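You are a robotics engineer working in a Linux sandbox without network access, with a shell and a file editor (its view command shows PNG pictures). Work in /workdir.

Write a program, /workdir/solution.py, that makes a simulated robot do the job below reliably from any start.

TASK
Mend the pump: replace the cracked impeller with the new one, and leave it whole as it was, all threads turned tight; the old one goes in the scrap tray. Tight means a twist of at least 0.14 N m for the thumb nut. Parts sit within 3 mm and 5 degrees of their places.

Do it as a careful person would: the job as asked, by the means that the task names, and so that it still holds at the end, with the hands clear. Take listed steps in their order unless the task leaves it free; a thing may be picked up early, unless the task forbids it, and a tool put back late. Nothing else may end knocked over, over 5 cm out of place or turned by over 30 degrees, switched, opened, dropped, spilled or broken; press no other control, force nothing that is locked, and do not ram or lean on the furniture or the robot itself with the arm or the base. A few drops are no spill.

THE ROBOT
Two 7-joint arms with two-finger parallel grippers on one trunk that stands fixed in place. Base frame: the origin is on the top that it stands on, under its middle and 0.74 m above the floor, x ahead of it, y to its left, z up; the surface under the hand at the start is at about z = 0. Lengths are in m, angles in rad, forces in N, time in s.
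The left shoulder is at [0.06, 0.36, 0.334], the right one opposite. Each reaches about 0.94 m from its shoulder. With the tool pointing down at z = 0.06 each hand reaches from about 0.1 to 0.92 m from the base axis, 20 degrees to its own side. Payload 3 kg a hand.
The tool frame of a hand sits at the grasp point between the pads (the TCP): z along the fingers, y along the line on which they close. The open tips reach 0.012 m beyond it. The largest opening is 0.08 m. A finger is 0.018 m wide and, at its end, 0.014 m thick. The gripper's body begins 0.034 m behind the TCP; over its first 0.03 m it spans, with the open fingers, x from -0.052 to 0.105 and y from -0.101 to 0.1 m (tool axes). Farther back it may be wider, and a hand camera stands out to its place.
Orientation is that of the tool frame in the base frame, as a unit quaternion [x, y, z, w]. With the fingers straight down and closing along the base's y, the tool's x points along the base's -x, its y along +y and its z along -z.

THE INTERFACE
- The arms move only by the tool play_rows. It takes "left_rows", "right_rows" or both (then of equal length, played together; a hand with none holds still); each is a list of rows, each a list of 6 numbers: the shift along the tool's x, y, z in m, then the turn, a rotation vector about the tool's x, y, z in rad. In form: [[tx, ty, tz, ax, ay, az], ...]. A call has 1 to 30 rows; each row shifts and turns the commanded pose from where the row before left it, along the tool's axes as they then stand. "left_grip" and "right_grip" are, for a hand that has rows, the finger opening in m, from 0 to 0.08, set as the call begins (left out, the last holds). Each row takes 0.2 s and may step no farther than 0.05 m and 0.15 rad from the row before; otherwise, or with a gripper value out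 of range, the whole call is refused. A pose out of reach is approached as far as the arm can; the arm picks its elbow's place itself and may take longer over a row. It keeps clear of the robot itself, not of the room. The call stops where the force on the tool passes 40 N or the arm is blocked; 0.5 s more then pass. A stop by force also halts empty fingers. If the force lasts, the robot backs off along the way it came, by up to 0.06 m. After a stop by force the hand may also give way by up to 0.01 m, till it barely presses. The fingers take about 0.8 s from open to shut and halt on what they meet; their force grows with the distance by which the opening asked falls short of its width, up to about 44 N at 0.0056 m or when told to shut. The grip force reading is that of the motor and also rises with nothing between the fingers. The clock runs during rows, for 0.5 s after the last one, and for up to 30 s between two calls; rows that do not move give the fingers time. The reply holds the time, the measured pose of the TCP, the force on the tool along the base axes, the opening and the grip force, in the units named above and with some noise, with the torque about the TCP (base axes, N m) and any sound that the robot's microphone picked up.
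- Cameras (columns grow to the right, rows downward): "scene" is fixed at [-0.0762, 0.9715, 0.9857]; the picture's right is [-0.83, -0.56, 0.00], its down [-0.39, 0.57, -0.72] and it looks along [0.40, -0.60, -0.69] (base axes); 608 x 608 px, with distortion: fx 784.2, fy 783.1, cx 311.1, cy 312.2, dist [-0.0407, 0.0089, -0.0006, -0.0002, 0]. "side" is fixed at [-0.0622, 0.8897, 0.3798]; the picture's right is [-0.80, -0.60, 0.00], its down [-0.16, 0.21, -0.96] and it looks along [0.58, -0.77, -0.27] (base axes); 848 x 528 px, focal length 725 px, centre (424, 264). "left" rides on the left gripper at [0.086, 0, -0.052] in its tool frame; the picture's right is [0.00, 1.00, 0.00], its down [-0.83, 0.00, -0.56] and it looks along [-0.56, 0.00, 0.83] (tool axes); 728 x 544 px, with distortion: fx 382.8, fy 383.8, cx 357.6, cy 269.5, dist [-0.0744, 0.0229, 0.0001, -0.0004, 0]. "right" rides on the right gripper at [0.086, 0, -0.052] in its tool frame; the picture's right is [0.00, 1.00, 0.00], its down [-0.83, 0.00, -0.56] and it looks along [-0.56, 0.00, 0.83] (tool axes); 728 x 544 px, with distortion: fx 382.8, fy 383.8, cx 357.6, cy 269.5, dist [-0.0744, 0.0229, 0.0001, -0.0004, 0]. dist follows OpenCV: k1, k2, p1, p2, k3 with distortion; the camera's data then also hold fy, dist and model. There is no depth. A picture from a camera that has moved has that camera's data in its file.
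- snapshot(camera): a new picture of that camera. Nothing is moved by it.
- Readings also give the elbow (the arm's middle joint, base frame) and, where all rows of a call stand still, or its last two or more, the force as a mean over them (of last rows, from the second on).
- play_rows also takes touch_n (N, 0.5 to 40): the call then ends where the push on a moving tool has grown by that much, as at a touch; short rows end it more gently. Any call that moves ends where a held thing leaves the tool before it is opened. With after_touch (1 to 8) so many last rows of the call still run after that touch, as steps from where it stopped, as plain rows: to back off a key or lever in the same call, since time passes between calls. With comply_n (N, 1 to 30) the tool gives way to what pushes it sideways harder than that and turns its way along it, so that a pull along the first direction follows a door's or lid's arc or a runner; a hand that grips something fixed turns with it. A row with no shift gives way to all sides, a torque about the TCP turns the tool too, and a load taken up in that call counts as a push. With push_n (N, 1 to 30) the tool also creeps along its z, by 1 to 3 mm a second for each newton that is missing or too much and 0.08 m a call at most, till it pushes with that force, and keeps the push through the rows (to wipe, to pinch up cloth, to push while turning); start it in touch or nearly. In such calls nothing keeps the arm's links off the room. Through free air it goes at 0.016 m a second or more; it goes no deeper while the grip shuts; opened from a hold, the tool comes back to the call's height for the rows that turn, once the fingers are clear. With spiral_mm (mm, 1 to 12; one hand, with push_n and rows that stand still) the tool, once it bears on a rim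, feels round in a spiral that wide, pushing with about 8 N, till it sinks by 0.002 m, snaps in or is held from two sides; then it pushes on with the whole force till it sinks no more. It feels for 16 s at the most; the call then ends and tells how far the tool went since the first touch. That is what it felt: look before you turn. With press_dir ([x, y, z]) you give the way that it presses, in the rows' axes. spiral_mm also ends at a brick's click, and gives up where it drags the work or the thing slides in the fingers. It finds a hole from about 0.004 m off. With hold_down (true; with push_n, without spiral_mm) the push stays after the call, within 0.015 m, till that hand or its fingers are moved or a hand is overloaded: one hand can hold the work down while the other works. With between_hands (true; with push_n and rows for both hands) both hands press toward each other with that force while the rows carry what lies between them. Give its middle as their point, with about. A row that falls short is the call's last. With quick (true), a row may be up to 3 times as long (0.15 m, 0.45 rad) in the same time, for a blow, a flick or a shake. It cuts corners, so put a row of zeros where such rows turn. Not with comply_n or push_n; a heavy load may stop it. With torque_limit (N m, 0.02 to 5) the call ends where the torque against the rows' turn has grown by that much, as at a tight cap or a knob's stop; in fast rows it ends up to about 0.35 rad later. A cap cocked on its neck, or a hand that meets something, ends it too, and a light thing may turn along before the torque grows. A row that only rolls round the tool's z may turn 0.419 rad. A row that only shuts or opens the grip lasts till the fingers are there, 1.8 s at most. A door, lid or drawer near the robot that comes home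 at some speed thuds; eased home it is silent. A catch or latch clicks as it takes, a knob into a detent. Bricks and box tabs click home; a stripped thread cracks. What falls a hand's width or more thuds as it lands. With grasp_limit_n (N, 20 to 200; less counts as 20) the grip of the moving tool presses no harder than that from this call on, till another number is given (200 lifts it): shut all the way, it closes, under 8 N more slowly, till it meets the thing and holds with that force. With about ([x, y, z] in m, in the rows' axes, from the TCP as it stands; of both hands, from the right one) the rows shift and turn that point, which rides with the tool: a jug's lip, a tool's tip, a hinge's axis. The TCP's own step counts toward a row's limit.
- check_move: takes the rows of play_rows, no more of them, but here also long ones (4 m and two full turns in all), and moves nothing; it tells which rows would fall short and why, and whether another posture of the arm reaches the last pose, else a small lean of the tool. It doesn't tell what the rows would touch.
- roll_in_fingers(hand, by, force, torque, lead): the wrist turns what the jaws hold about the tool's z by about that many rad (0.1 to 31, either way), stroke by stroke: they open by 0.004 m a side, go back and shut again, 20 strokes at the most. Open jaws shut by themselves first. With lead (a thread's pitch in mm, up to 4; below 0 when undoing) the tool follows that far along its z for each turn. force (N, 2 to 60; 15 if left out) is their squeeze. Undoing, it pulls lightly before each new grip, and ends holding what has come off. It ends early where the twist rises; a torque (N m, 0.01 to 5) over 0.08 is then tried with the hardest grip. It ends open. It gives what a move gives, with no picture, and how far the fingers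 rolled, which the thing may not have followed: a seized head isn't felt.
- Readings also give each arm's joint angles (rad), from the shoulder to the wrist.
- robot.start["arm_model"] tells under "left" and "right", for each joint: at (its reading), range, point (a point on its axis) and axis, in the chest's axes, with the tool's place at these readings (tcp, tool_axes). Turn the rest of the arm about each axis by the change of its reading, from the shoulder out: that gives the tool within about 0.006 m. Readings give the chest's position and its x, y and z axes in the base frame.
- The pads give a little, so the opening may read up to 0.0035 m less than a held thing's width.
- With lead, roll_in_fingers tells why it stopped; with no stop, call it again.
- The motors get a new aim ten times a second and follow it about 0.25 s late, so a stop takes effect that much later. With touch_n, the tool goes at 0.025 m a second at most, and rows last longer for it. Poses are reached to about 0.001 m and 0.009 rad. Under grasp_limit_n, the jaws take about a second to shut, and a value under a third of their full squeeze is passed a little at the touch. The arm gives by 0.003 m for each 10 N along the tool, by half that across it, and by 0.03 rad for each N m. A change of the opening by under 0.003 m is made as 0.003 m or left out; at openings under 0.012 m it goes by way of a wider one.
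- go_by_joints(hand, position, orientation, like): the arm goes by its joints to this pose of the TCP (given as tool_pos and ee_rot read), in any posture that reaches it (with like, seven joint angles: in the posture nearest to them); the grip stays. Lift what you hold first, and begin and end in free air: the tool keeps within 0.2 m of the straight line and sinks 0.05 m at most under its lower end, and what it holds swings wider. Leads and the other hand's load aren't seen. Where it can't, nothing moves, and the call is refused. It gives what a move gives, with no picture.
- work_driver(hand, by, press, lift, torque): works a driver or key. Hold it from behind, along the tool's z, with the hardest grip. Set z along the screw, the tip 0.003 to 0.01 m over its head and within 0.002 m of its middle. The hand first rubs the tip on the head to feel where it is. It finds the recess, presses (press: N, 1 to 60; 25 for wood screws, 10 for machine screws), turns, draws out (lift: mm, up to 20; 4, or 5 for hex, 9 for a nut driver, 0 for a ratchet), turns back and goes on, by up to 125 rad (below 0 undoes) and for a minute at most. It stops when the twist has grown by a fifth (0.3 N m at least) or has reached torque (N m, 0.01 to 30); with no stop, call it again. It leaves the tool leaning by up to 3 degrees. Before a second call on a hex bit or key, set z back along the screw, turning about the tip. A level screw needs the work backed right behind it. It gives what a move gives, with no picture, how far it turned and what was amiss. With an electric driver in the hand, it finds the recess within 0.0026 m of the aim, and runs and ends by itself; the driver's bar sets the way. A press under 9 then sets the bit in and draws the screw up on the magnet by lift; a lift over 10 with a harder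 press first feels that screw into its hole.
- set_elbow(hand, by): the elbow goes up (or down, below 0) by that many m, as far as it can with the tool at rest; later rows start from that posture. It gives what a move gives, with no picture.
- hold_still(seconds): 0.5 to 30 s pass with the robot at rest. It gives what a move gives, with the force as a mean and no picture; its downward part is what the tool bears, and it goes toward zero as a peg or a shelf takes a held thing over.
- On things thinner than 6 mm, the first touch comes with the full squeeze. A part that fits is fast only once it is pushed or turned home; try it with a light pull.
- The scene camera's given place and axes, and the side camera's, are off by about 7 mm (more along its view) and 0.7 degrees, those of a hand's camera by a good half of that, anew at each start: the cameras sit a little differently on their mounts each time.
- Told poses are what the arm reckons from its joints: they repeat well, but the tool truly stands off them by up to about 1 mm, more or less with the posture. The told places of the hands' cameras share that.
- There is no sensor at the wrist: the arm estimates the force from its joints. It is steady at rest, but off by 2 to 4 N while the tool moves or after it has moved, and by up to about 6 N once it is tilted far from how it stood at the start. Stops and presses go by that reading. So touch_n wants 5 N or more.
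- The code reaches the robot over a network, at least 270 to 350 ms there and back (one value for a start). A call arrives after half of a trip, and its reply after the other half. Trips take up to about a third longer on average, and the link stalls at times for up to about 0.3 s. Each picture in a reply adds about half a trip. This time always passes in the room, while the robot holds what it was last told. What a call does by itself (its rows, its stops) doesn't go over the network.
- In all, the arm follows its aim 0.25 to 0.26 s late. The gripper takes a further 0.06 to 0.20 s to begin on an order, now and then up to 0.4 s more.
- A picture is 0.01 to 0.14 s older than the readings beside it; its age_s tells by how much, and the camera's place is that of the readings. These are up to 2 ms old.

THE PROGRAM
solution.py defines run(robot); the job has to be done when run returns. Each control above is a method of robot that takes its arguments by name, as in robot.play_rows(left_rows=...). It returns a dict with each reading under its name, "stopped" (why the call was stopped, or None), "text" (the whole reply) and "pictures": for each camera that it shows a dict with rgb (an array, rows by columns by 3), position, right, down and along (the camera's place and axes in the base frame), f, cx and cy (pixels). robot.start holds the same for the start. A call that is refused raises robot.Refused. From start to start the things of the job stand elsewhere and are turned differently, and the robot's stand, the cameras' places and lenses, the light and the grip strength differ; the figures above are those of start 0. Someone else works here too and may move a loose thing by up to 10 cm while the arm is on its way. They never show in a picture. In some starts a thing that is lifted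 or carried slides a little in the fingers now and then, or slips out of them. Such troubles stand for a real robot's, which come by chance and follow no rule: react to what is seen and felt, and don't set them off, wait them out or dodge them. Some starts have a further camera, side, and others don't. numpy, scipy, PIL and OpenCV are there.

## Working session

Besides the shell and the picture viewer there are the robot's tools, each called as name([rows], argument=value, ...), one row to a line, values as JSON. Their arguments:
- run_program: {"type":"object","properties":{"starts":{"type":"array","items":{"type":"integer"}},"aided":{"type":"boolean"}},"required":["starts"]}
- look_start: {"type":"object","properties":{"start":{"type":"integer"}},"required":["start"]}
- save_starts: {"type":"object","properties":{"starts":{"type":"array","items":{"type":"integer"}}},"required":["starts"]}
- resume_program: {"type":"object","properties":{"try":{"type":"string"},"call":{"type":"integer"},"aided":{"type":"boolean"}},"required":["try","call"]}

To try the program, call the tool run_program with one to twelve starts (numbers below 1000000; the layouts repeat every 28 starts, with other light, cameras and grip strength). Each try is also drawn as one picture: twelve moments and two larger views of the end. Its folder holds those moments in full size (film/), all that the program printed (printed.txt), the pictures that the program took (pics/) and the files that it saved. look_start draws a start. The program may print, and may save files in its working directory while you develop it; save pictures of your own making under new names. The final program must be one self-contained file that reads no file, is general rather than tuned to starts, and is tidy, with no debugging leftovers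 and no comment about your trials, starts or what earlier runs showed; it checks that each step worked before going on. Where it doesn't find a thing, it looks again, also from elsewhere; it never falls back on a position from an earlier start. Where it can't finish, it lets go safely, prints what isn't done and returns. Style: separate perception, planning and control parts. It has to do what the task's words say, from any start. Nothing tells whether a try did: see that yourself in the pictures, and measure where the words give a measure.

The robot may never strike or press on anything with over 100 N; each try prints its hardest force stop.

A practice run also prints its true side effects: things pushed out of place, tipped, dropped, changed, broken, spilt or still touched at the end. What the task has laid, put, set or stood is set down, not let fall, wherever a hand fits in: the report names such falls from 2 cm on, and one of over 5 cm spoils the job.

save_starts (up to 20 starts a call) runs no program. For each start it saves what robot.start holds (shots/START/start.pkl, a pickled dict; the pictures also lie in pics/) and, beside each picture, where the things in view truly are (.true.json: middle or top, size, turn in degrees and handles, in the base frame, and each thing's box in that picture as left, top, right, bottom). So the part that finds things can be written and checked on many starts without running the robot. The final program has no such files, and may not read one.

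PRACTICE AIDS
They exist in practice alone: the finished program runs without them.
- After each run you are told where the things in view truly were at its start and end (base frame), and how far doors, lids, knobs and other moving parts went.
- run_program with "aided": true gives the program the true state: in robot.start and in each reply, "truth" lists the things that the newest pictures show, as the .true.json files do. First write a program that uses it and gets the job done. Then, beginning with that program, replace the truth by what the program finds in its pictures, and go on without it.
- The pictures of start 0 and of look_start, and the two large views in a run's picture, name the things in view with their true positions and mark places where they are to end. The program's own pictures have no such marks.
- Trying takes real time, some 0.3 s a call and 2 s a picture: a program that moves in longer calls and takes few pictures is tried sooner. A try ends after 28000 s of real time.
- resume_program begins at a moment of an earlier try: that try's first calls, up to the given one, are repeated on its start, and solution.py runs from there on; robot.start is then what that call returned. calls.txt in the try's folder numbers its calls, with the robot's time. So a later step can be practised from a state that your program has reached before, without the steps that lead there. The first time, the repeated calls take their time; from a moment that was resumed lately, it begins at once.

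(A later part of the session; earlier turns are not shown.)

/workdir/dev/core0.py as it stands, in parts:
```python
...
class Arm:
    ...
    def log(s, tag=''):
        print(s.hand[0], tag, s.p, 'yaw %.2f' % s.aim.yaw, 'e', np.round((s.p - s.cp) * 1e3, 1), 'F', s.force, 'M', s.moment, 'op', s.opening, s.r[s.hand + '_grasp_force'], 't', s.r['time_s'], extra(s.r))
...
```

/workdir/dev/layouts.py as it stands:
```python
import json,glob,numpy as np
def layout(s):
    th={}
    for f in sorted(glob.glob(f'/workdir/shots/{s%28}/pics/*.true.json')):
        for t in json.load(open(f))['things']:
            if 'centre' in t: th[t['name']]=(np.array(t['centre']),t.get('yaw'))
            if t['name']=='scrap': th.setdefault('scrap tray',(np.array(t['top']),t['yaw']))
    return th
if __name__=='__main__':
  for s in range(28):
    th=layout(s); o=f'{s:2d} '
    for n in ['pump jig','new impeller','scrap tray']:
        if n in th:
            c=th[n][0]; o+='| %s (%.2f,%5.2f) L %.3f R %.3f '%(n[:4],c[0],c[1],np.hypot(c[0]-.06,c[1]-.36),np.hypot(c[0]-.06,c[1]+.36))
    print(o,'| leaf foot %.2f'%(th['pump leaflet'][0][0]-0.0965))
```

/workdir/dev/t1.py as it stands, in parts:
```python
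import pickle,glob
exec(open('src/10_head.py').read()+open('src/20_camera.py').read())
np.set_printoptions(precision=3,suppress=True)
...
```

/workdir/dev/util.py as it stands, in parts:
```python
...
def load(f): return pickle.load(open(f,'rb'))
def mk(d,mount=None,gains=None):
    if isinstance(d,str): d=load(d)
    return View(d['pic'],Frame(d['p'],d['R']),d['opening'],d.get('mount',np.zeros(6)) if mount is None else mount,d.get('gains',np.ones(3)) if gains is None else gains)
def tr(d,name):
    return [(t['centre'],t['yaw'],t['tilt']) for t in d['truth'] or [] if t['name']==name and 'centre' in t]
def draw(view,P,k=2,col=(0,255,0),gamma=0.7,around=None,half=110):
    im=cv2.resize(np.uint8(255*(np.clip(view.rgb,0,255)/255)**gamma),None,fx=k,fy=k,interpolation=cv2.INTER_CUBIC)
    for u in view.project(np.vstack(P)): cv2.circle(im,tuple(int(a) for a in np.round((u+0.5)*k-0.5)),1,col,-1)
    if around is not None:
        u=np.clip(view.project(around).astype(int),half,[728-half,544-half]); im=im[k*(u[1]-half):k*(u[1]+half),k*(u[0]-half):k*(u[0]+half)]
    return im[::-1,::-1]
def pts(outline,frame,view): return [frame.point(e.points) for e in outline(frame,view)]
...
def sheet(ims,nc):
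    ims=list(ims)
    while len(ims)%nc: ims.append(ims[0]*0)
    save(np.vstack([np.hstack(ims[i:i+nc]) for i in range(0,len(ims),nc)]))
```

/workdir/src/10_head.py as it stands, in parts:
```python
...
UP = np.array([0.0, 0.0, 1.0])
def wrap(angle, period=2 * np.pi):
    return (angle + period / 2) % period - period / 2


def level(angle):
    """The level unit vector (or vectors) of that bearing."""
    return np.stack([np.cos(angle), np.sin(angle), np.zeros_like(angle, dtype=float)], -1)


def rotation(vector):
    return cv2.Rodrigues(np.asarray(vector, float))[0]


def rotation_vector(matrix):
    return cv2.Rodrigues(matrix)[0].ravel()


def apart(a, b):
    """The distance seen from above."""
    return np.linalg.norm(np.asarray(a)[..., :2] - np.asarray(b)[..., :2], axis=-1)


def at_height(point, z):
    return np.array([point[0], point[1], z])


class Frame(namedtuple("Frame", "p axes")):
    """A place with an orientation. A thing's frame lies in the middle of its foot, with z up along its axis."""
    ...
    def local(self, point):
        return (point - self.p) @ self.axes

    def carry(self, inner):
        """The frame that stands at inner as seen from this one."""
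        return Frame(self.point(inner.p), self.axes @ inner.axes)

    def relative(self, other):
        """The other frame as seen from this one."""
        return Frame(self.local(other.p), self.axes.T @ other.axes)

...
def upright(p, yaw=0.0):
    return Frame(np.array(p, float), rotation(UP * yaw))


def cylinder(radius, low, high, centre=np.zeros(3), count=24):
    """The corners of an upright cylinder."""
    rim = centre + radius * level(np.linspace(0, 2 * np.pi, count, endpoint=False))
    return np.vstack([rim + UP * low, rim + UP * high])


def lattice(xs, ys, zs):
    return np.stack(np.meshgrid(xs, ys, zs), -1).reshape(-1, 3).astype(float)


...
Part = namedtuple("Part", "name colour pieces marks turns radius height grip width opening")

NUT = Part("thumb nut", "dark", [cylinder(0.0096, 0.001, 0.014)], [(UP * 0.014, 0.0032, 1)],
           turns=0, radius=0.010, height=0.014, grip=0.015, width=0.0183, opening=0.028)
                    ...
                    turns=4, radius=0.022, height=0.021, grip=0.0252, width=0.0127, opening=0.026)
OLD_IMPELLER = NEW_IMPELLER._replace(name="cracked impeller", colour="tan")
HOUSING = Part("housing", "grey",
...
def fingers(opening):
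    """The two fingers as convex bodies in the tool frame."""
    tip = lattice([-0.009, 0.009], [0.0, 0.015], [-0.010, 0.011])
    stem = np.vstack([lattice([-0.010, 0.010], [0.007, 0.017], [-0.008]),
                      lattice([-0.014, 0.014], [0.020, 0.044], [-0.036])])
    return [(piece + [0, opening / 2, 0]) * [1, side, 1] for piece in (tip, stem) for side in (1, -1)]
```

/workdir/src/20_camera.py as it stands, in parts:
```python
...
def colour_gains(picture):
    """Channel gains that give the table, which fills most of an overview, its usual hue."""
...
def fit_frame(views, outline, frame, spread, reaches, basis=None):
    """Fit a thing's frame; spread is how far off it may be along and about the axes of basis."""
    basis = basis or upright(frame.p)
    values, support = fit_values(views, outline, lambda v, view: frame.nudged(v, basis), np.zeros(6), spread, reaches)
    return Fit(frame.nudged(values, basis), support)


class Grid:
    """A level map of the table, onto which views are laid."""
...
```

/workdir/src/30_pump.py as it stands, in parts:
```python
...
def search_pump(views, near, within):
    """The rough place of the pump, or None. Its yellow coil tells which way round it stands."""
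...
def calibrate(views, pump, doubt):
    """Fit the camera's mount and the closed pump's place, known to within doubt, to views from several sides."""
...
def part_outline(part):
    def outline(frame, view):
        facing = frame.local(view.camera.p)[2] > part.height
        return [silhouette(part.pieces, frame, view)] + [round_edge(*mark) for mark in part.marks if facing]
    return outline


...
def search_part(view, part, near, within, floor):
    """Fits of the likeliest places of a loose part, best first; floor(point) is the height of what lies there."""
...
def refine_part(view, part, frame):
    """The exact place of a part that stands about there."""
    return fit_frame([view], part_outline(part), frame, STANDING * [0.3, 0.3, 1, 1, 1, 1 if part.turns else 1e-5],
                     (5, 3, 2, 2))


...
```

View /workdir/pics/a.png

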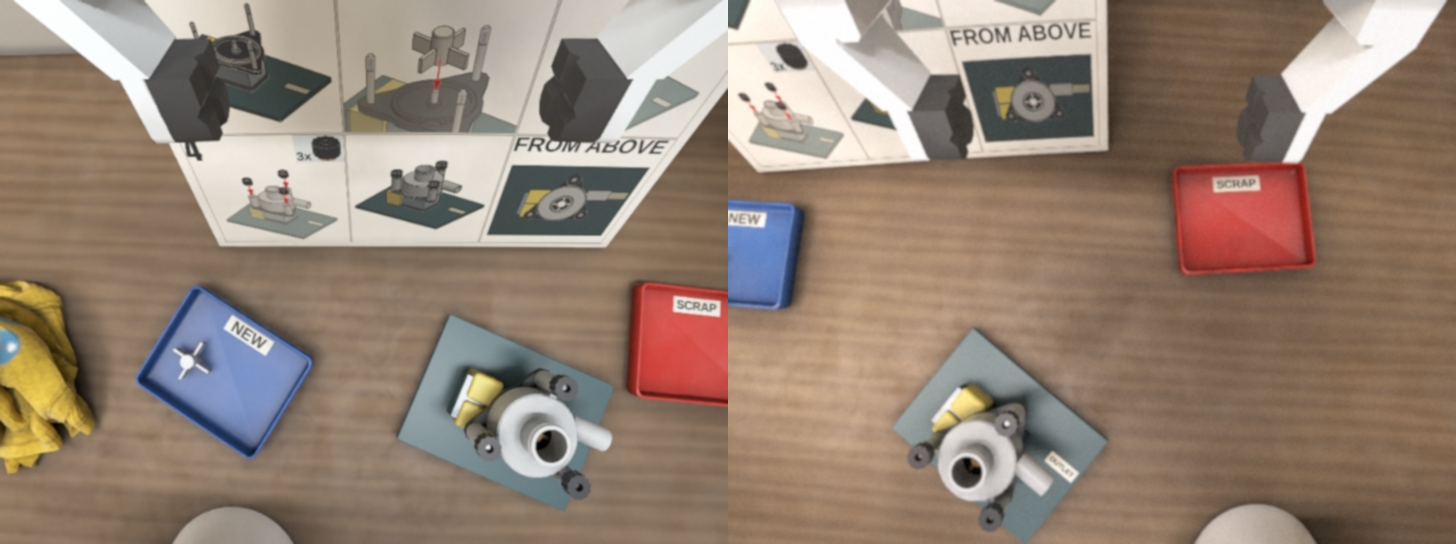

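```bash
cd /workdir; cat > dev/sh2.py <<'E'
import sys,cv2,numpy as np
h=int(sys.argv[1]); nc=int(sys.argv[2]); ims=[]
for f in sys.argv[3:]:
    im=cv2.imread(f); ims.append(cv2.resize(im,(int(im.shape[1]*h/im.shape[0]),h),interpolation=cv2.INTER_AREA))
rows=[np.hstack(ims[i:i+nc]) for i in range(0,len(ims),nc)]
w=max(r.shape[1] for r in rows)
cv2.imwrite('pics/a.png',np.vstack([np.pad(r,((0,0),(0,w-r.shape[1]),(0,0))) for r in rows]))
E
python dev/sh2.py 480 2 shots/17/pics/000_scene.png shots/24/pics/000_side.png runs/018_start9/film/02_28s.png runs/010_start17/film/$(ls runs/010_start17/film | sed -n 5p)
```

```text
(no output)
```

View /workdir/pics/a.png

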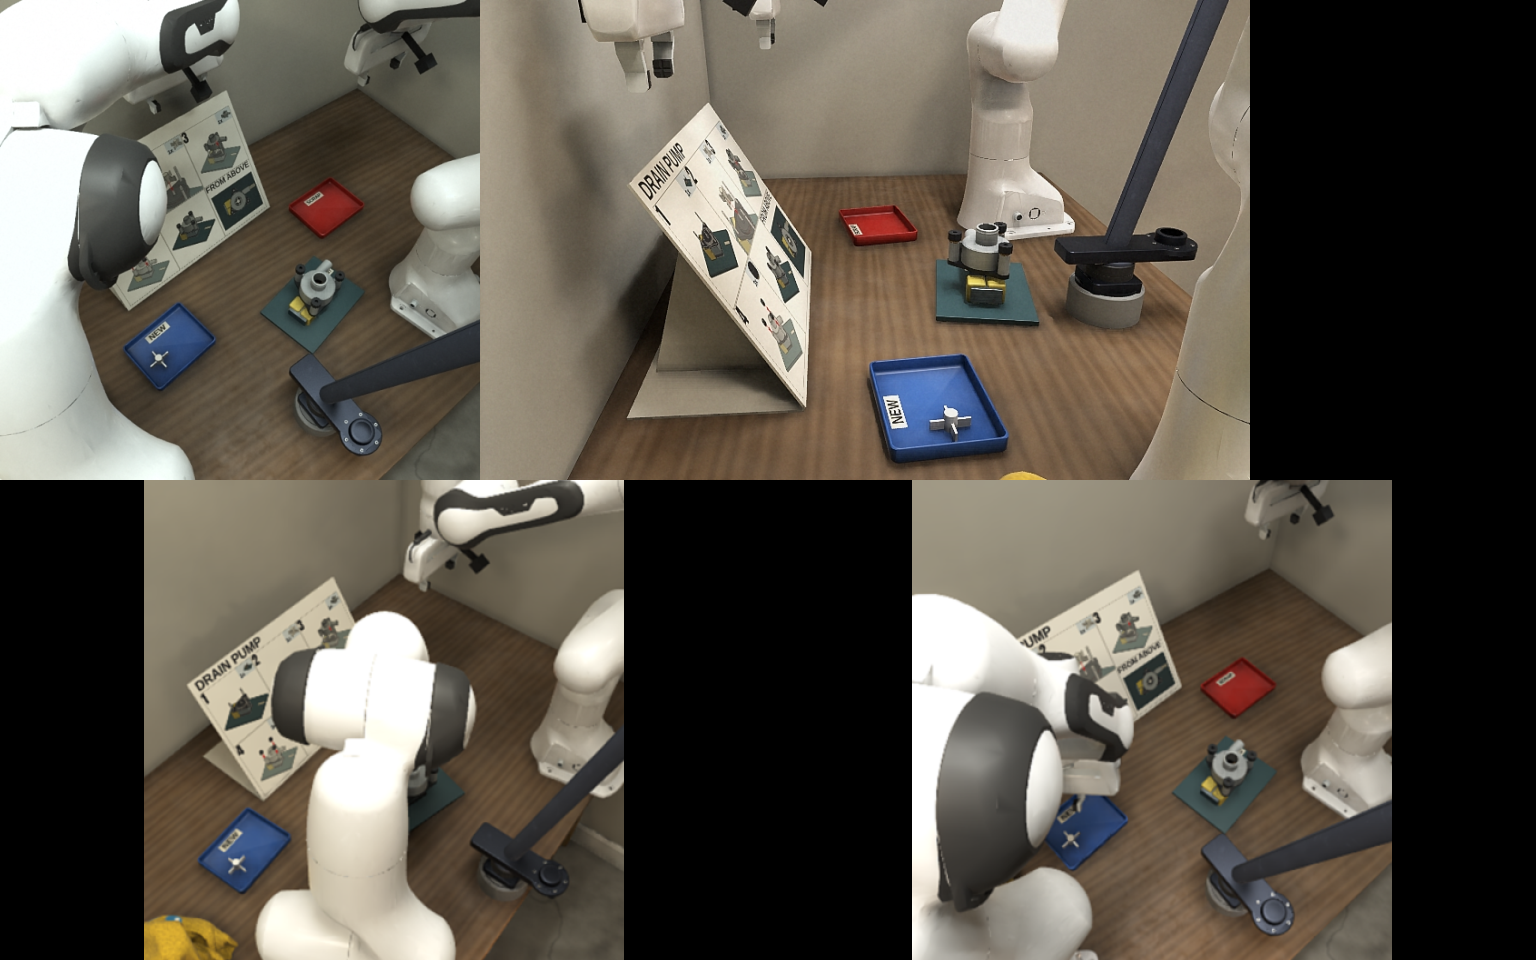

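```bash
cd /workdir; python - <<'E'
import re
s=open('src/10_head.py').read()
old=s[s.index('NUT = Part('):s.index('OLD_IMPELLER =')]
new='''NUT = Part("thumb nut", "dark", [cylinder(0.0096, 0.003, 0.014)], [(UP * 0.014, 0.0032, 1)],
           turns=0, radius=0.010, height=0.014, grip=0.015, width=0.0183, opening=0.028)
NEW_IMPELLER = Part("new impeller", "pale",
                    [cylinder(0.0072, 0, 0.0201), lattice([-0.022, 0.022], [-0.00125, 0.00125], [0, 0.012]),
                     lattice([-0.00125, 0.00125], [-0.022, 0.022], [0, 0.012])], [(UP * 0.0201, 0.0072, 0)],
                    turns=4, radius=0.022, height=0.021, grip=0.0252, width=0.0127, opening=0.026)
'''
open('src/10_head.py','w').write(s.replace(old,new))
E
cat > /tmp/t.py <<'E'
exec(open('/workdir/dev/util.py').read())
ims=[]
for s in (2,7,17):
    sv=load(f'runs/010_start{s}/survey_left.pkl'); g=colour_gains(sv['pic'])
    v0=mk(sv,gains=g); print('usual survey',np.median(v0.cues['light'][v0.cues['wood']>0]))
    for f in sorted(glob.glob(f'runs/010_start{s}/imp*.pkl'))[:4]:
        d=load(f); v=mk(d,None,g); T=tr(d,'new impeller')[0]
        fr=upright(at_height(T[0],.004),np.radians(T[1]))
        fr=fit_frame([v],part_outline(NEW_IMPELLER),fr,STANDING,(10,6,3,2)).frame
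        m=cv2.erode(v.draw(NEW_IMPELLER.pieces,fr),np.ones((3,3),np.uint8))>0
        c=np.log((v.rgb*g)+6); red=c[...,0]-c[...,1]; blue=c[...,2]-c[...,1]; L=v.cues['light']
        w=v.cues['wood']>0
        q=lambda a:np.percentile(a,[5,50,95]).round(2)
        b=v.cues['blue']>0
        print(s,f[-9:-4],'red',q(red[m]),'blue',q(blue[m]),'L',q(L[m]),'wood',w.mean().round(2),np.median(L[w]).round(2),'tray red',q(red[b]),'blue',q(blue[b]),'L',q(L[b]))
E
python /tmp/t.py
```

```text
usual survey 4.711149
2 imp0a red [0.01 0.02 0.04] blue [-0.07 -0.06 -0.02] L [5.32 5.57 5.58] wood 0.59 4.66 tray red [-0.49 -0.2  -0.12] blue [0.25 0.32 0.55] L [3.98 4.88 4.99]
2 imp0b red [-0.28  0.05  0.08] blue [-0.13 -0.03  0.39] L [3.98 4.63 5.3 ] wood 0.57 4.54 tray red [-0.45 -0.29 -0.17] blue [0.3  0.4  0.53] L [3.69 4.31 4.87]
2 imp1a red [0.01 0.02 0.04] blue [-0.07 -0.06 -0.02] L [5.27 5.52 5.54] wood 0.59 4.62 tray red [-0.49 -0.2  -0.12] blue [0.25 0.32 0.55] L [3.93 4.84 4.95]
2 imp1b red [-0.28  0.05  0.08] blue [-0.13 -0.03  0.39] L [3.97 4.61 5.3 ] wood 0.57 4.54 tray red [-0.44 -0.29 -0.17] blue [0.3  0.4  0.52] L [3.7  4.3  4.84]
usual survey 4.781147
7 imp0a red [-0.11 -0.    0.03] blue [-0.05 -0.02  0.27] L [4.31 5.42 5.53] wood 0.61 4.68 tray red [-0.46 -0.23 -0.13] blue [0.28 0.36 0.54] L [3.9  4.78 4.93]
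7 imp0b red [-0.29  0.01  0.05] blue [-0.09  0.01  0.42] L [3.93 4.95 5.53] wood 0.56 4.74 tray red [-0.45 -0.29 -0.18] blue [0.33 0.42 0.52] L [3.79 4.44 4.81]
7 imp1a red [-0.15 -0.01  0.03] blue [-0.05 -0.02  0.32] L [4.33 5.18 5.53] wood 0.61 4.69 tray red [-0.45 -0.23 -0.13] blue [0.28 0.36 0.54] L [3.91 4.78 4.93]
7 imp1b red [-0.27  0.01  0.06] blue [-0.1  -0.    0.41] L [3.91 4.94 5.51] wood 0.56 4.74 tray red [-0.45 -0.29 -0.18] blue [0.33 0.42 0.52] L [3.77 4.42 4.8 ]
usual survey 4.419465
17 imp0a red [0.04 0.07 0.08] blue [-0.12 -0.11 -0.03] L [4.66 5.14 5.2 ] wood 0.69 4.44 tray red [-0.54 -0.27 -0.14] blue [0.26 0.38 0.56] L [3.49 4.21 4.76]
17 imp0b red [-0.32  0.01  0.06] blue [-0.09  0.05  0.39] L [3.43 4.04 4.77] wood 0.71 4.2 tray red [-0.5  -0.37 -0.2 ] blue [0.32 0.45 0.51] L [3.37 4.04 4.4 ]
17 imp1a red [0.02 0.05 0.07] blue [-0.1  -0.07  0.  ] L [4.72 5.12 5.21] wood 0.66 4.38 tray red [-0.6  -0.19 -0.12] blue [0.24 0.31 0.6 ] L [3.46 4.41 4.78]
17 imp1b red [-0.36  0.05  0.08] blue [-0.14 -0.05  0.4 ] L [3.63 4.45 4.78] wood 0.53 4.3 tray red [-0.57 -0.3  -0.15] blue [0.27 0.4  0.57] L [3.25 4.   4.37]
```

```bash
cd /workdir; python - <<'E'
s=open('src/20_camera.py').read()
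s=s.replace('''        "tan":''','''        "white": (np.abs(red) < 0.14) & (np.abs(blue) < 0.2) & (light > usual - 0.6),
        "tan":''')
open('src/20_camera.py','w').write(s)
s=open('src/10_head.py').read()
s=s.replace('Part("new impeller", "pale"','Part("new impeller", "white"')
open('src/10_head.py','w').write(s)
E
cat > /tmp/t.py <<'E'
exec(open('/workdir/dev/util.py').read())
ims=[]
for s in (2,7,17):
    sv=load(f'runs/010_start{s}/survey_left.pkl'); g=colour_gains(sv['pic'])
    views=[mk(f,gains=g) for f in sorted(glob.glob(f'runs/010_start{s}/cal_left*.pkl'))]
    pump=search_pump([mk(sv,gains=g),mk(f'runs/010_start{s}/survey_right.pkl',gains=g)],np.array([0.3,0,0]),0.3)
    fit,m=calibrate(views,pump,0.01)
    for f in [f'runs/010_start{s}/survey_left.pkl']+sorted(glob.glob(f'runs/010_start{s}/imp*.pkl'))[:4]:
        d=load(f); v=mk(d,m,g); T=tr(d,'new impeller')[0]
        fits=search_part(v,NEW_IMPELLER,np.array(T[0]),0.1,lambda p:0.004); r=refine_part(v,NEW_IMPELLER,fits[0].frame)
        print(s,f[-9:],[round(x.support,2) for x in fits[:3]],np.round((r.frame.p-T[0])[:2]*1e3,1),round(np.degrees(wrap(r.frame.yaw-np.radians(T[1]),np.pi/2))),round(r.support,2))
        if s==17: ims.append(draw(v,pts(part_outline(NEW_IMPELLER),r.frame,v),k=2,around=r.frame.p+UP*0.01,half=110,gamma=0.8))
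sheet(ims,3)
E
python /tmp/t.py
```

```text
2 _left.pkl [0.85, 0.4] [-0.6  0.7] 1 0.86
2 imp0a.pkl [0.87, 0.49] [0.7 0.1] 0 0.88
2 imp0b.pkl [0.93, 0.34] [ 0.9 -0. ] 0 0.96
2 imp1a.pkl [0.86, 0.48] [ 1.1 -0.2] 0 0.94
2 imp1b.pkl [0.95, 0.4] [ 1.3 -0.5] 1 0.98
7 _left.pkl [0.83, 0.46] [-0.   0.4] 1 0.93
7 imp0a.pkl [0.84, 0.55] [ 0.2 -0.3] 0 0.9
7 imp0b.pkl [0.93, 0.29] [ 0.3 -0.2] 0 0.94
7 imp1a.pkl [0.84, 0.55, 0.54] [ 0.1 -0.1] 0 0.94
7 imp1b.pkl [0.94, 0.31] [ 0.2 -0.3] 0 0.93
17 _left.pkl [0.49, 0.38] [-0.6 -1. ] 0 0.82
17 imp0a.pkl [0.92, 0.39] [ 0.7 -0.8] 0 0.98
17 imp0b.pkl [0.93, 0.27] [-0.1 -1.1] -1 0.78
17 imp1a.pkl [0.9, 0.4] [-0.  -1.4] 0 0.9
17 imp1b.pkl [0.94, 0.38] [ 0.1 -1.6] 0 0.97
```

View /workdir/pics/a.png

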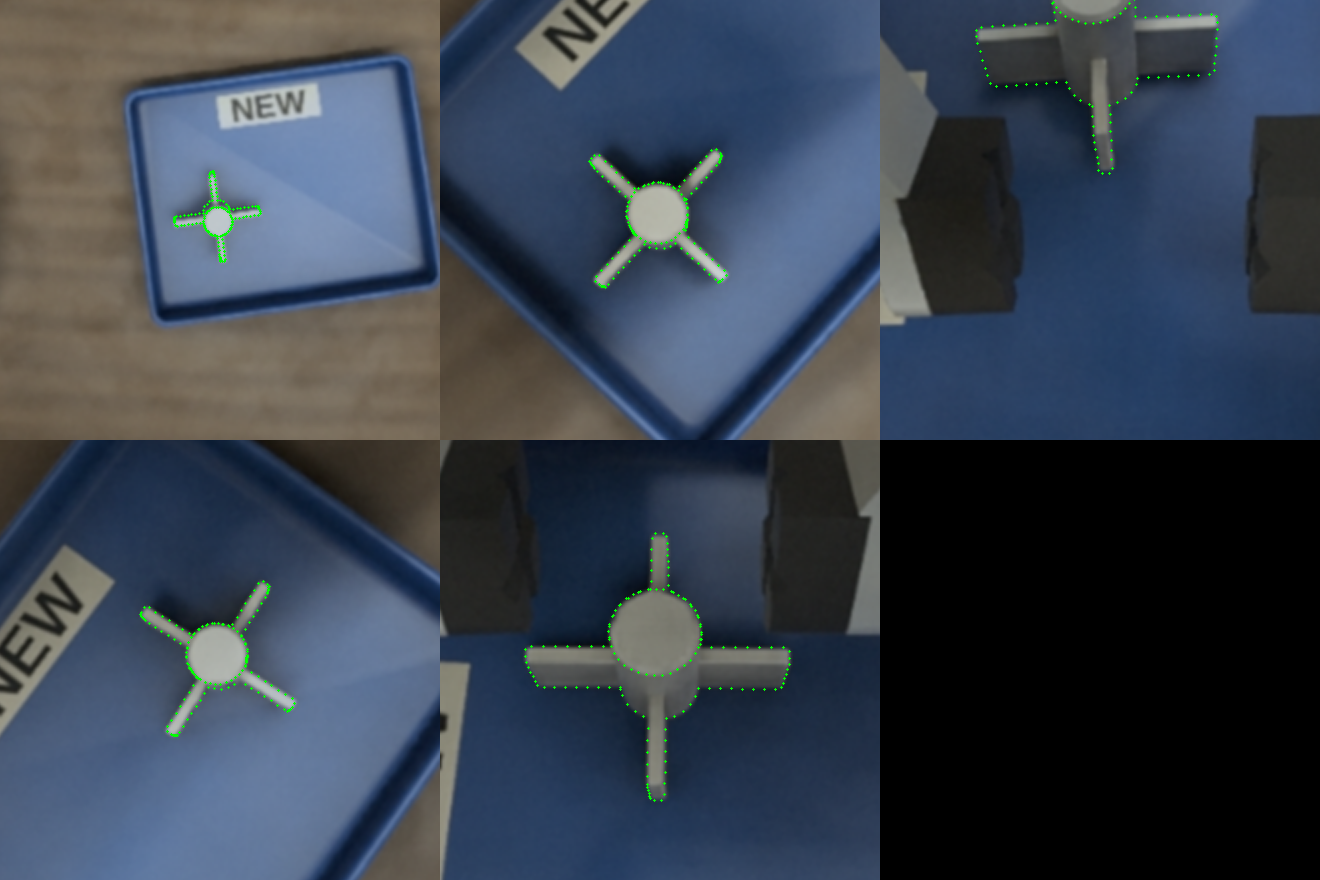

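```bash
cd /workdir; ls runs/010_start2/pics | head -8; head -12 runs/010_start2/calls.txt | cut -c1-200; cat runs/010_start2/pics/$(ls runs/010_start2/pics | grep json | sed -n 6p); df -h /workdir | tail -1; du -sh runs; tail -5 runs/018_start9/printed.txt | cut -c1-300
```

```text
000_left.json
000_left.png
000_right.json
000_right.png
000_scene.json
000_scene.png
000_side.json
000_side.png
1 2.3 s play_rows
2 5.1 s play_rows
3 5.5 s snapshot
4 6.2 s snapshot
5 8.2 s play_rows
6 10.8 s play_rows
7 11.2 s snapshot
8 13.9 s play_rows
9 14.3 s snapshot
10 18.2 s play_rows
11 18.7 s snapshot
12 22.6 s play_rows
{"position": [0.3379, -0.1895, 0.4164], "right": [-0.0028, 1.0, -0.0024], "down": [0.995, 0.0031, 0.1001], "along": [0.1001, -0.0021, -0.995], "f": 382.8, "cx": 357.6, "cy": 269.5, "fy": 383.8, "dist": [-0.0744, 0.0229, 0.0001, -0.0004, 0], "model": "radial", "age_s": 0.039}/dev/vda        252G  1.9G   80G   3% /
266M	runs
slip -39.0 0.05 
  lim 0.14 dir 1 nut -39 -> -39 hand 0 True False
  lim 0.20 dir 1 nut -39 -> -39 hand 0 True False
  lim 0.26 dir 1 nut -39 -> -39 hand 0 True False
  lim 0.32 dir 1 nut -39 -> -39 hand 0 True False
```

```bash
cd /workdir; cat > src/40_plan.py <<'E'


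# ======================================================================================================================
# Planning
# ======================================================================================================================

HAND = np.vstack([lattice([-0.052, -0.035, -0.01, 0.015, 0.035], np.linspace(-0.101, 0.101, 9), [-0.034, -0.08]),
                  lattice([0.06, 0.085, 0.105], [-0.025, 0, 0.025], [-0.034, -0.075]),
                  cylinder(0.055, -0.12, -0.18, count=12), cylinder(0.055, -0.24, -0.29, count=12)])
CAMERA, SIGHT = np.array([0.086, 0.0, -0.052]), np.array([-np.sin(0.45), 0.0, np.cos(0.45)])
LINK_RADIUS = 0.065
SWEEP = 0.85        # a hand on a nut can turn so far both ways before a finger meets the inlet
LEANS = (0.0, 0.15, 0.25, 0.35, 0.45, -0.25, -0.45, 0.7, -0.7)


class Pose(namedtuple("Pose", "p yaw lean")):
    """A pose of the tool: fingers down, turned by yaw, their tips leaning toward the camera's side by lean."""

    @property
    def frame(self):
        return Frame(self.p, rotation(UP * self.yaw) @ np.diag([-1.0, 1.0, -1.0]) @ rotation([0, self.lean, 0]))

    def at(self, z):
        return self._replace(p=at_height(self.p, z))

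    def moved(self, shift):
        return self._replace(p=self.p + shift)

    def turned(self, angle):
        return self._replace(yaw=self.yaw + angle)

    def following(self, before, after):
        """The pose moved along with a thing that stood at before and stands at after."""
        return Pose(after.point(before.local(self.p)), self.yaw + wrap(after.yaw - before.yaw), self.lean)


def gripping(part, foot, yaw, lean):
    """The pose in which the pads meet a part that stands on that point."""
    return Pose(foot + UP * (part.grip + 0.004 * abs(np.sin(lean))) + level(yaw) * 0.009 * np.sin(lean), yaw, lean)


def placing(hold, foot, yaw):
    """The pose in which a part, held at hold as seen from the tool, stands upright on that point."""
    pose = Pose(foot, yaw, np.arctan2(hold.axes[0, 2], -hold.axes[2, 2]))
    return pose.moved(-pose.frame.axes @ hold.p)


def next_spot(missed, capture):
    """The offset at which a part most likely goes in, after it has missed at those."""
    span = np.linspace(-0.004, 0.004, 33)
    spots = lattice(span, span, [0.0])
    belief = np.exp(-apart(spots, np.zeros(2)) / 0.0007)
    for miss in missed:
        belief *= np.where(apart(spots, miss) < capture, 0.05, 1.0)
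    return spots[((apart(spots[:, None], spots) < capture) @ belief).argmax()]


class ArmModel:
    """The kinematics of one arm, with its elbow kept upright."""

    def __init__(self, start, hand):
        model, chest = start["arm_model"][hand], np.array(start["chest position"])
        self.reading, self.limits = np.array(model["at"]), np.array(model["range"])
        self.points, self.axes = np.array(model["point"]) + chest, np.array(model["axis"])
        self.axes /= np.linalg.norm(self.axes, axis=1, keepdims=True)
        self.tool = Frame(np.array(model["tcp"]) + chest, np.array(model["tool_axes"]).T)
        self.shoulder, self.sense = self.points[0], np.sign(self.axes[0, 2])
        ahead, outward, z = (0.29, 0.20, 0.33) if hand == "left" else (0.39, 0.01, 0.42)
        self.rest = Pose(at_height(self.shoulder + [ahead, outward, 0], z), np.arctan2(outward, ahead), 0.0)

    def heading(self, point):
        return np.arctan2(point[1] - self.shoulder[1], point[0] - self.shoulder[0])

    def yaws(self, point, yaw, period):
        """The yaws a whole number of periods from this one that the wrist's range covers there."""
        low, high = np.sort(self.heading(point) - self.sense * self.limits[6])
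        return np.arange(low + (yaw - low) % period, high, period)

    def forward(self, joints):
        """The tool's frame, and a point on each joint's axis with that axis."""
        moved, points, axes = upright(np.zeros(3)), [], []
        for point, axis, angle in zip(self.points, self.axes, joints - self.reading):
            points.append(moved.point(point))
            axes.append(moved.axes @ axis)
            turn = rotation(axis * angle)
            moved = moved.carry(Frame(point - turn @ point, turn))
        return moved.carry(self.tool), np.array(points), np.array(axes)

    def solve(self, pose):
        """The joint angles for a pose, whatever their limits, or None."""
        heading, goal, free = self.heading(pose.p), pose.frame, [0, 1, 3, 4, 5, 6]
        joints = np.array([self.sense * heading, 0.2, 0, 2.3, 0, 0.7, self.sense * (heading - pose.yaw)])
        for _ in range(20):
            tool, points, axes = self.forward(joints)
            error = np.r_[goal.p - tool.p, 0.3 * rotation_vector(goal.axes @ tool.axes.T)]
            if np.linalg.norm(error) < 3e-4:
                return joints
            slopes = np.vstack([np.cross(axes, tool.p - points).T, 0.3 * axes.T])[:, free]
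            change = np.linalg.solve(slopes.T @ slopes + 1e-4 * np.eye(6), slopes.T @ error)
            joints[free] += change * min(1, 0.5 / np.abs(change).max())
        return None

    def reaches(self, pose):
        """Whether the arm can come straight down to this pose, off its joints' limits and short of a stretched elbow."""
        margin = np.array([0.1, 0.1, 0.1, 0.025, 0.1, 0.1, 0.1])
        for z in sorted({pose.p[2], max(pose.p[2], 0.13), max(pose.p[2], 0.22)}):
            joints = self.solve(pose.at(z))
            if joints is None or joints[3] < 0.8 or (np.abs(joints - self.limits.mean(1))
                                                     > np.ptp(self.limits, axis=1) / 2 - margin).any():
                return False
        return True

    def skeleton(self, pose):
        """The middles of balls that fill the arm in this pose."""
        tool, points, axes = self.forward(self.solve(pose))
        bones = [(self.shoulder - 0.06 * axes[1], self.shoulder + 0.06 * axes[1]), (self.shoulder, points[3]),
                 (points[3], points[5]), (points[5], tool.point([0, 0, -0.05])),
                 (tool.point([0, -0.05, -0.06]), tool.point([0, 0.05, -0.06]))]
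        return np.vstack([np.linspace(a, b, 8) for a, b in bones])


class Item:
    """One of the pump's parts: where it belongs on the pump, and where it is."""

    def __init__(self, part, seat, fitted=True):
        self.part, self.seat, self.fitted = part, upright(seat), fitted
        self.place = None           # its frame while it lies loose
        self.parking = None         # the spot on the table that is kept for it


class Scene:
    """What stands on the table, as last seen."""

    def __init__(self):
        self.pump = self.leaflet = self.table = None
        self.trays, self.cloth = {}, np.zeros((0, 3))
        self.nuts = [Item(NUT, stud + UP * NUT_SEAT) for stud in STUDS]
        self.housing = Item(HOUSING, UP * HOUSING_SEAT)
        self.old, self.new = Item(OLD_IMPELLER, UP * IMPELLER_SEAT), Item(NEW_IMPELLER, UP * IMPELLER_SEAT, False)
        self.items = [self.housing, *self.nuts, self.old, self.new]

    def floor(self, point):
        """The height of what a part would stand on there."""
        grounds = [(self.pump, PLATE_SIZE, PLATE_TOP), *((tray, TRAY_SIZE, TRAY_FLOOR) for tray in self.trays.values())]
        return next((z for frame, size, z in grounds if (np.abs(frame.local(point)[:2]) < size / 2).all()), 0.0)

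    def columns(self, but):
        """Upright cylinders (x, y, radius, height) that cover the robot's feet and the things, but for one item."""
        rows = [(0, 0, 0.065, 0.115), (-0.02, 0, 0.035, 1.0), (0.06, 0.36, 0.09, 0.3), (0.06, -0.36, 0.09, 0.3)]
        if self.leaflet is None:
            return np.array(rows + [(0, 0, 2.0, LEAFLET_HEIGHT)])
        pump = [((0, 0), 0.056, 0.098 if self.housing.fitted else STUD_TOP), ((-0.045, 0), 0.035, 0.05)]
        if self.housing.fitted:
            pump += [((0, 0), 0.017, 0.108), ((0.055, 0.018), 0.017, 0.081)]
        rows += [(*self.pump.point([*centre, 0])[:2], radius, height) for centre, radius, height in pump]
        span = np.linspace(-0.5, 0.5, 21)
        rim = np.vstack([lattice(span, [-0.5, 0.5], [0]), lattice([-0.5, 0.5], span, [0])]) * [*TRAY_SIZE, 0]
        rows += [(x, y, 0.005, TRAY_RIM) for tray in self.trays.values() for x, y, _ in tray.point(rim)]
        rows += [(x, y, 0.03, 0.13) for x, y, _ in self.cloth]
        rows += [(*item.place.p[:2], item.part.radius, item.place.p[2] + item.part.height)
                 for item in self.items if item.place is not None and item is not but]
        return np.array(rows)

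    def gap(self, points, but=None):
        """How far these points stay from the things on the table."""
        columns = self.columns(but)
        gap = np.maximum(apart(points[:, None], columns) - columns[:, 2], points[:, 2:] - columns[:, 3]).min()
        if self.leaflet is None:
            return gap
        x, y, z = self.leaflet.local(points).T
        face = z * np.cos(LEAFLET_SLOPE) - x * np.sin(LEAFLET_SLOPE)
        return min(gap, np.max([face, np.abs(y) - LEAFLET_WIDTH / 2, z - LEAFLET_HEIGHT], 0).min())


class Planner:
    """Chooses poses and routes for one arm while the other one rests."""

    def __init__(self, model, other, scene):
        self.model, self.scene, self.other = model, scene, other.skeleton(other.rest)

    def gap(self, points, but=None):
        to_arm = np.linalg.norm(points[:, None] - self.other, axis=2).min() - LINK_RADIUS
        return min(self.scene.gap(points, but), to_arm)

    def room(self, pose, item):
        """The tool's clearance as it holds the item there. Within the pump only the hand counts, not the fingers."""
        within = apart(pose.p, self.scene.pump.p) < 0.056 and pose.p[2] > SHAFT_TOP
        points = HAND if within else np.vstack([HAND, *fingers(item.part.opening)])
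        return self.gap(pose.frame.point(points), item)

    def usable(self, poses, item, margin=0.002, sweep=(0.0,)):
        """Those poses that are clear and within reach, also turned by the angles of sweep; the roomiest come first."""
        rooms = [min(self.room(pose.turned(angle), item) for angle in sweep) for pose in poses]
        merits = [min(room, 0.03) - 0.004 * abs(pose.yaw - self.model.heading(pose.p)) for pose, room in zip(poses, rooms)]
        return (poses[i] for i in np.argsort(merits)[::-1]
                if rooms[i] > margin and all(self.model.reaches(poses[i].turned(angle)) for angle in sweep))

    def any_yaw(self, point):
        return self.model.yaws(point, self.model.heading(point), np.pi / 8)

    def grips(self, item, frame, lean, margin=0.002):
        return self.usable([gripping(item.part, frame.p, yaw, lean) for yaw in self.any_yaw(frame.p)], item, margin)

    def setting(self, item, hold, foot, margin=0.002):
        """A pose in which the held item stands on that point, turned any way, or None."""
        return next(self.usable([placing(hold, foot, yaw) for yaw in self.any_yaw(foot)], item, margin), None)

    def turning(self, nut):
        """The middle of a stroke on this nut's stud, with the fingers on either side of the inlet's direction, or None."""
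        seat = self.scene.pump.carry(nut.seat)
        yaws = self.model.yaws(seat.p, self.scene.pump.yaw + np.arctan2(nut.seat.p[1], nut.seat.p[0]), np.pi)
        poses = [gripping(NUT, seat.p, yaw, 0.0) for yaw in yaws]
        return next(self.usable(poses, nut, sweep=np.linspace(-SWEEP, SWEEP, 5)), None)

    def fitting(self, item, hold):
        """A pose in which the held item sits in its place on the pump, or None."""
        seat, lean = self.scene.pump.carry(item.seat), placing(hold, UP, 0.0).lean
        if item.part is NUT:
            return self.turning(item) if abs(lean) < 0.1 else None
        if item.part is HOUSING:
            yaws = self.model.yaws(seat.p, seat.yaw - placing(hold, UP, 0.0).frame.carry(hold).yaw, 2 * np.pi)
            return next(self.usable([placing(hold, seat.p, yaw) for yaw in yaws], item), None) if abs(lean) < 0.1 else None
        return self.setting(item, hold, seat.p) if abs(lean) < 0.5 else None

    def parking(self, item):
        """A bare spot near the pump where the item is out of the way and easy to take from above, or None."""
        scene, radius = self.scene, item.part.radius
        points, bare = scene.table
        free = (bare > radius + 0.02) & (points[:, 0] > 0.1) & (apart(points, scene.pump.p) < 0.4)
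        for other in scene.items:
            for spot in (other.parking, other.place and other.place.p):
                if other is not item and spot is not None:
                    free &= apart(points, spot) > radius + other.part.radius + 0.03
        crowding = sum(np.maximum(0.11 + radius - apart(points, tray.p), 0) for tray in scene.trays.values())
        for index in np.flatnonzero(free)[np.argsort((apart(points, scene.pump.p) + 3 * crowding)[free])]:
            pose = gripping(item.part, points[index], self.model.heading(points[index]), 0.0)
            if self.model.reaches(pose) and next(self.grips(item, upright(points[index]), 0.0, 0.02), None):
                return points[index]
        return None

    def viewpoint(self, target, distance, turn=0.0, leans=(0.45, 0.25, 0.0)):
        """A pose from which the camera sees the target from about that distance, or None."""
        heading = self.model.heading(target)
        for farther in (0.0, 0.04, 0.08):
            for shift in (0.0, 0.03, -0.03, 0.06):
                for lean in leans:
                    pose = Pose(target + shift * level(heading), heading + turn * self.model.sense, lean)
                    pose = pose.moved(-pose.frame.axes @ (CAMERA + SIGHT * (distance + farther + 0.17 * abs(lean))))
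                    if self.gap(pose.frame.point(np.vstack([HAND, *fingers(0.08)]))) > 0.015 and self.model.reaches(pose):
                        return pose
        return None

    def route(self, start, goal, swept):
        """The lowest height at which the joints can swing from start to goal with these tool points clear, or None."""
        best, widest = None, 0.0
        for height in np.arange(min(start.p[2], goal.p[2]), 0.44, 0.015):
            ends = [self.model.solve(pose.at(max(pose.p[2], height))) for pose in (start, goal)]
            if any(joints is None for joints in ends):
                break
            tools = [self.model.forward(joints)[0] for joints in np.linspace(*ends, 25)]
            gap = min(min(self.gap(tool.point(swept)), tool.point(swept)[:, 2].min()) for tool in tools)
            if gap > widest + 0.002:
                best, widest = height, gap
            if widest > 0.015:
                break
        return best
E
```

```text
(no output)
```

```bash
cd /workdir; cat > dev/q1.py <<'E'
exec(open('/workdir/dev/util.py').read())
sys.path.insert(0,'/workdir/dev')
from layouts import layout
def build(s):
    th=layout(s); st=load(f'/workdir/shots/{s}/start.pkl'); sc=Scene()
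    F=lambda n:upright(at_height(th[n][0],0),np.radians(th[n][1] or 0))
    sc.pump=F('pump jig'); lf=F('pump leaflet'); y=lf.yaw+np.pi/2
    sc.leaflet=upright(lf.p-0.0965*level(y),y)
    sc.trays={'blue':F('spares tray'),'red':F('scrap tray')}
    if 'yellow t-shirt' in th: sc.cloth=cylinder(0.08,0,0,at_height(th['yellow t-shirt'][0],0))
    sc.new.place=upright(at_height(th['new impeller'][0],.004))
    g=Grid(sc.pump.p,0.45,0.005); P=g.points; free=np.ones(P.shape[:2],bool)
    for f,size in [(sc.pump,PLATE_SIZE)]+[(t,TRAY_SIZE) for t in sc.trays.values()]: free&=~(np.abs(f.local(P)[...,:2])<size/2).all(-1)
    l=sc.leaflet.local(P); free&=~((l[...,0]>0)&(np.abs(l[...,1])<.21))
    free&=(P[...,0]>0.1)&(P[...,0]<0.55)&(np.abs(P[...,1])<0.53)
    for c in ([.06,.36],[.06,-.36]): free&=apart(P,c)>0.13
    room=cv2.distanceTransform(np.uint8(free),cv2.DIST_L2,5)*g.cell
    sc.table=P[::2,::2].reshape(-1,3),room[::2,::2].ravel()
    M={h:ArmModel(st,h) for h in ('left','right')}
    return sc,{'left':Planner(M['left'],M['right'],sc),'right':Planner(M['right'],M['left'],sc)}
if __name__=='__main__':
  for s in map(int,sys.argv[1:]) if sys.argv[1:] else range(28):
    t0=time.time()
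    try: sc,PL=build(s)
    except KeyError as e: print(s,'missing',e); continue
    h=max(PL,key=lambda h:apart(PL[h].model.shoulder,sc.pump.p)); P=PL[h]; o=f'{s:2d} {h[0]} '
    for hh in PL:
        vs=[PL[hh].viewpoint(sc.pump.p+UP*.1,.105,t,le) for t,le in ((0,(.45,.25,0)),(.9,(0,.25,.45)),(-.8,(0,.25,.45)),(-2.5,(0,-.25)),(2.5,(0,-.25)))]
        o+=hh[0]+':'+''.join('-' if v is None else str(int(abs(v.lean)*10)) for v in vs)+' '
    for n in sc.nuts:
        p=P.turning(n); o+=' nut '+('NONE' if p is None else '%.3f'%min(P.room(p.turned(a),n) for a in np.linspace(-.85,.85,5)))
    for it in sc.items[:4]:
        it.parking=P.parking(it); o+=' '+('NONE' if it.parking is None else '%.2f'%apart(it.parking,sc.pump.p))
    for it in sc.items[:4]:
        it.fitted=False; it.place=upright(it.parking) if it.parking is not None else None
    for it,src in ((sc.old,sc.pump.carry(sc.old.seat)),(sc.new,sc.new.place)):
      for hh in PL:
        r='-'
        for lean in LEANS[:5]:
            g=next(PL[hh].grips(it,src,lean),None)
            if g is None: continue
            hold=g.frame.relative(src)
            e=PL[hh].setting(it,hold,sc.trays['red'].p+UP*.004) if it is sc.old else PL[hh].fitting(it,hold)
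            if e is not None: r='%.2f(%d,%d)'%(lean,PL[hh].room(g,it)*1e3,PL[hh].room(e,it)*1e3); break
        o+=f' {it.part.name[0]}{hh[0]}:{r}'
    print(o,'%.0fs'%(time.time()-t0))
E
python dev/q1.py
```

```text
 0 r l:400-2 r:400-0  nut 0.025 nut 0.025 nut 0.025 0.17 0.13 0.15 0.15 cl:0.00(23,24) cr:0.00(23,33) nl:0.15(16,15) nr:0.15(15,15) 8s
 1 l l:400-0 r:400-0  nut 0.025 nut 0.025 nut 0.025 0.17 0.13 0.13 0.14 cl:0.00(23,32) cr:0.00(23,34) nl:0.00(14,23) nr:0.00(15,23) 3s
 2 r l:400-2 r:400-0  nut 0.025 nut 0.025 nut 0.025 0.31 0.13 0.15 0.15 cl:0.00(23,33) cr:0.00(23,32) nl:0.45(6,6) nr:0.15(16,15) 10s
 3 r l:400-0 r:400-0  nut 0.025 nut 0.025 nut 0.025 0.16 0.14 0.14 0.15 cl:0.00(23,31) cr:0.00(23,29) nl:0.00(17,23) nr:0.25(14,10) 3s
 4 r l:400-2 r:400-0  nut 0.025 nut 0.025 nut 0.018 0.36 0.15 0.15 0.16 cl:0.00(23,36) cr:0.25(10,30) nl:0.35(11,7) nr:0.00(16,23) 11s
 5 l l:400-0 r:400-0  nut 0.025 nut 0.025 nut 0.018 0.38 0.13 0.14 0.14 cl:0.00(23,32) cr:0.45(6,18) nl:0.35(16,7) nr:0.00(16,23) 5s
 6 l l:400-0 r:400-0  nut 0.025 nut 0.018 nut 0.025 0.16 0.13 0.13 0.14 cl:0.00(23,30) cr:0.35(7,24) nl:0.00(16,23) nr:0.00(17,23) 2s
 7 l l:400-0 r:400-2  nut 0.025 nut 0.025 nut 0.018 0.16 0.14 0.14 0.15 cl:0.15(15,32) cr:0.00(23,36) nl:0.00(15,23) nr:0.00(15,23) 4s
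 8 r l:400-0 r:400-0  nut 0.025 nut 0.025 nut 0.025 NONE 0.13 0.13 0.13 cl:0.00(23,36) cr:0.00(23,39) nl:0.15(10,15) nr:0.15(3,15) 7s
 9 l l:400-0 r:400-0  nut 0.025 nut 0.025 nut 0.025 0.16 0.13 0.13 0.14 cl:0.00(23,32) cr:0.00(23,30) nl:0.00(16,23) nr:0.00(16,23) 4s
10 l l:400-0 r:400-0  nut 0.025 nut 0.025 nut 0.018 0.16 0.14 0.14 0.15 cl:0.00(23,23) cr:0.25(10,26) nl:0.15(16,15) nr:0.00(16,23) 3s
11 r l:400-2 r:400-0  nut 0.025 nut 0.025 nut 0.018 NONE 0.13 0.15 0.15 cl:0.00(23,30) cr:0.00(23,39) nl:- nr:0.15(3,15) 7s
12 r l:400-0 r:400-0  nut 0.025 nut 0.024 nut 0.018 0.16 0.14 0.15 0.15 cl:0.00(23,23) cr:0.45(6,18) nl:0.45(6,6) nr:0.00(16,23) 4s
13 l l:400-0 r:400-0  nut 0.025 nut 0.018 nut 0.025 0.17 0.13 0.13 0.14 cl:0.00(23,33) cr:0.00(23,32) nl:0.00(15,23) nr:0.00(17,23) 2s
14 r l:400-2 r:400-0  nut 0.025 nut 0.025 nut 0.025 0.30 0.13 0.13 0.15 cl:0.15(15,35) cr:0.00(23,39) nl:0.45(6,6) nr:0.00(16,23) 6s
15 r l:400-2 r:400-0  nut 0.025 nut 0.018 nut 0.025 NONE 0.13 0.13 0.14 cl:0.00(23,29) cr:0.15(15,35) nl:0.15(7,15) nr:0.00(15,23) 4s
16 l l:400-0 r:400-0  nut 0.025 nut 0.018 nut 0.025 0.16 0.13 0.13 0.13 cl:0.00(23,31) cr:0.00(23,32) nl:0.00(15,23) nr:0.00(16,23) 3s
17 missing 'spares tray'
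18 missing 'spares tray'
19 l l:200-0 r:400-0  nut 0.025 nut 0.025 nut 0.025 0.16 0.13 0.14 0.14 cl:0.15(15,23) cr:0.00(23,36) nl:0.00(16,23) nr:0.00(15,23) 4s
20 r l:400-0 r:400-0  nut 0.025 nut 0.025 nut 0.025 0.16 0.13 0.13 0.13 cl:0.00(23,36) cr:0.00(23,39) nl:0.00(15,23) nr:0.00(15,23) 3s
21 r l:400-0 r:400-0  nut 0.025 nut 0.025 nut 0.025 0.16 0.13 0.13 0.13 cl:0.00(23,32) cr:0.00(23,29) nl:0.00(15,23) nr:0.00(17,23) 3s
22 r l:400-0 r:400-0  nut 0.025 nut 0.018 nut 0.025 NONE 0.13 0.13 0.13 cl:0.00(23,30) cr:0.00(23,29) nl:0.25(13,10) nr:0.00(17,23) 5s
23 r l:400-0 r:400-0  nut 0.025 nut 0.025 nut 0.025 0.21 0.13 0.13 0.14 cl:0.00(23,36) cr:0.25(10,30) nl:0.15(6,15) nr:0.00(9,23) 5s
24 missing 'spares tray'
25 r l:400-0 r:400-0  nut 0.025 nut 0.025 nut 0.025 0.16 0.13 0.14 0.15 cl:0.00(23,32) cr:0.00(23,34) nl:0.00(16,23) nr:0.00(16,23) 7s
26 r l:400-2 r:400-0  nut 0.025 nut 0.025 nut 0.018 0.17 0.15 0.15 0.15 cl:0.15(15,30) cr:0.35(7,24) nl:0.35(7,7) nr:0.00(15,23) 5s
27 r l:400-0 r:400-0  nut 0.025 nut 0.018 nut 0.025 0.19 0.13 0.13 0.13 cl:0.00(23,29) cr:0.15(15,25) nl:0.15(15,15) nr:0.00(15,23) 4s
```

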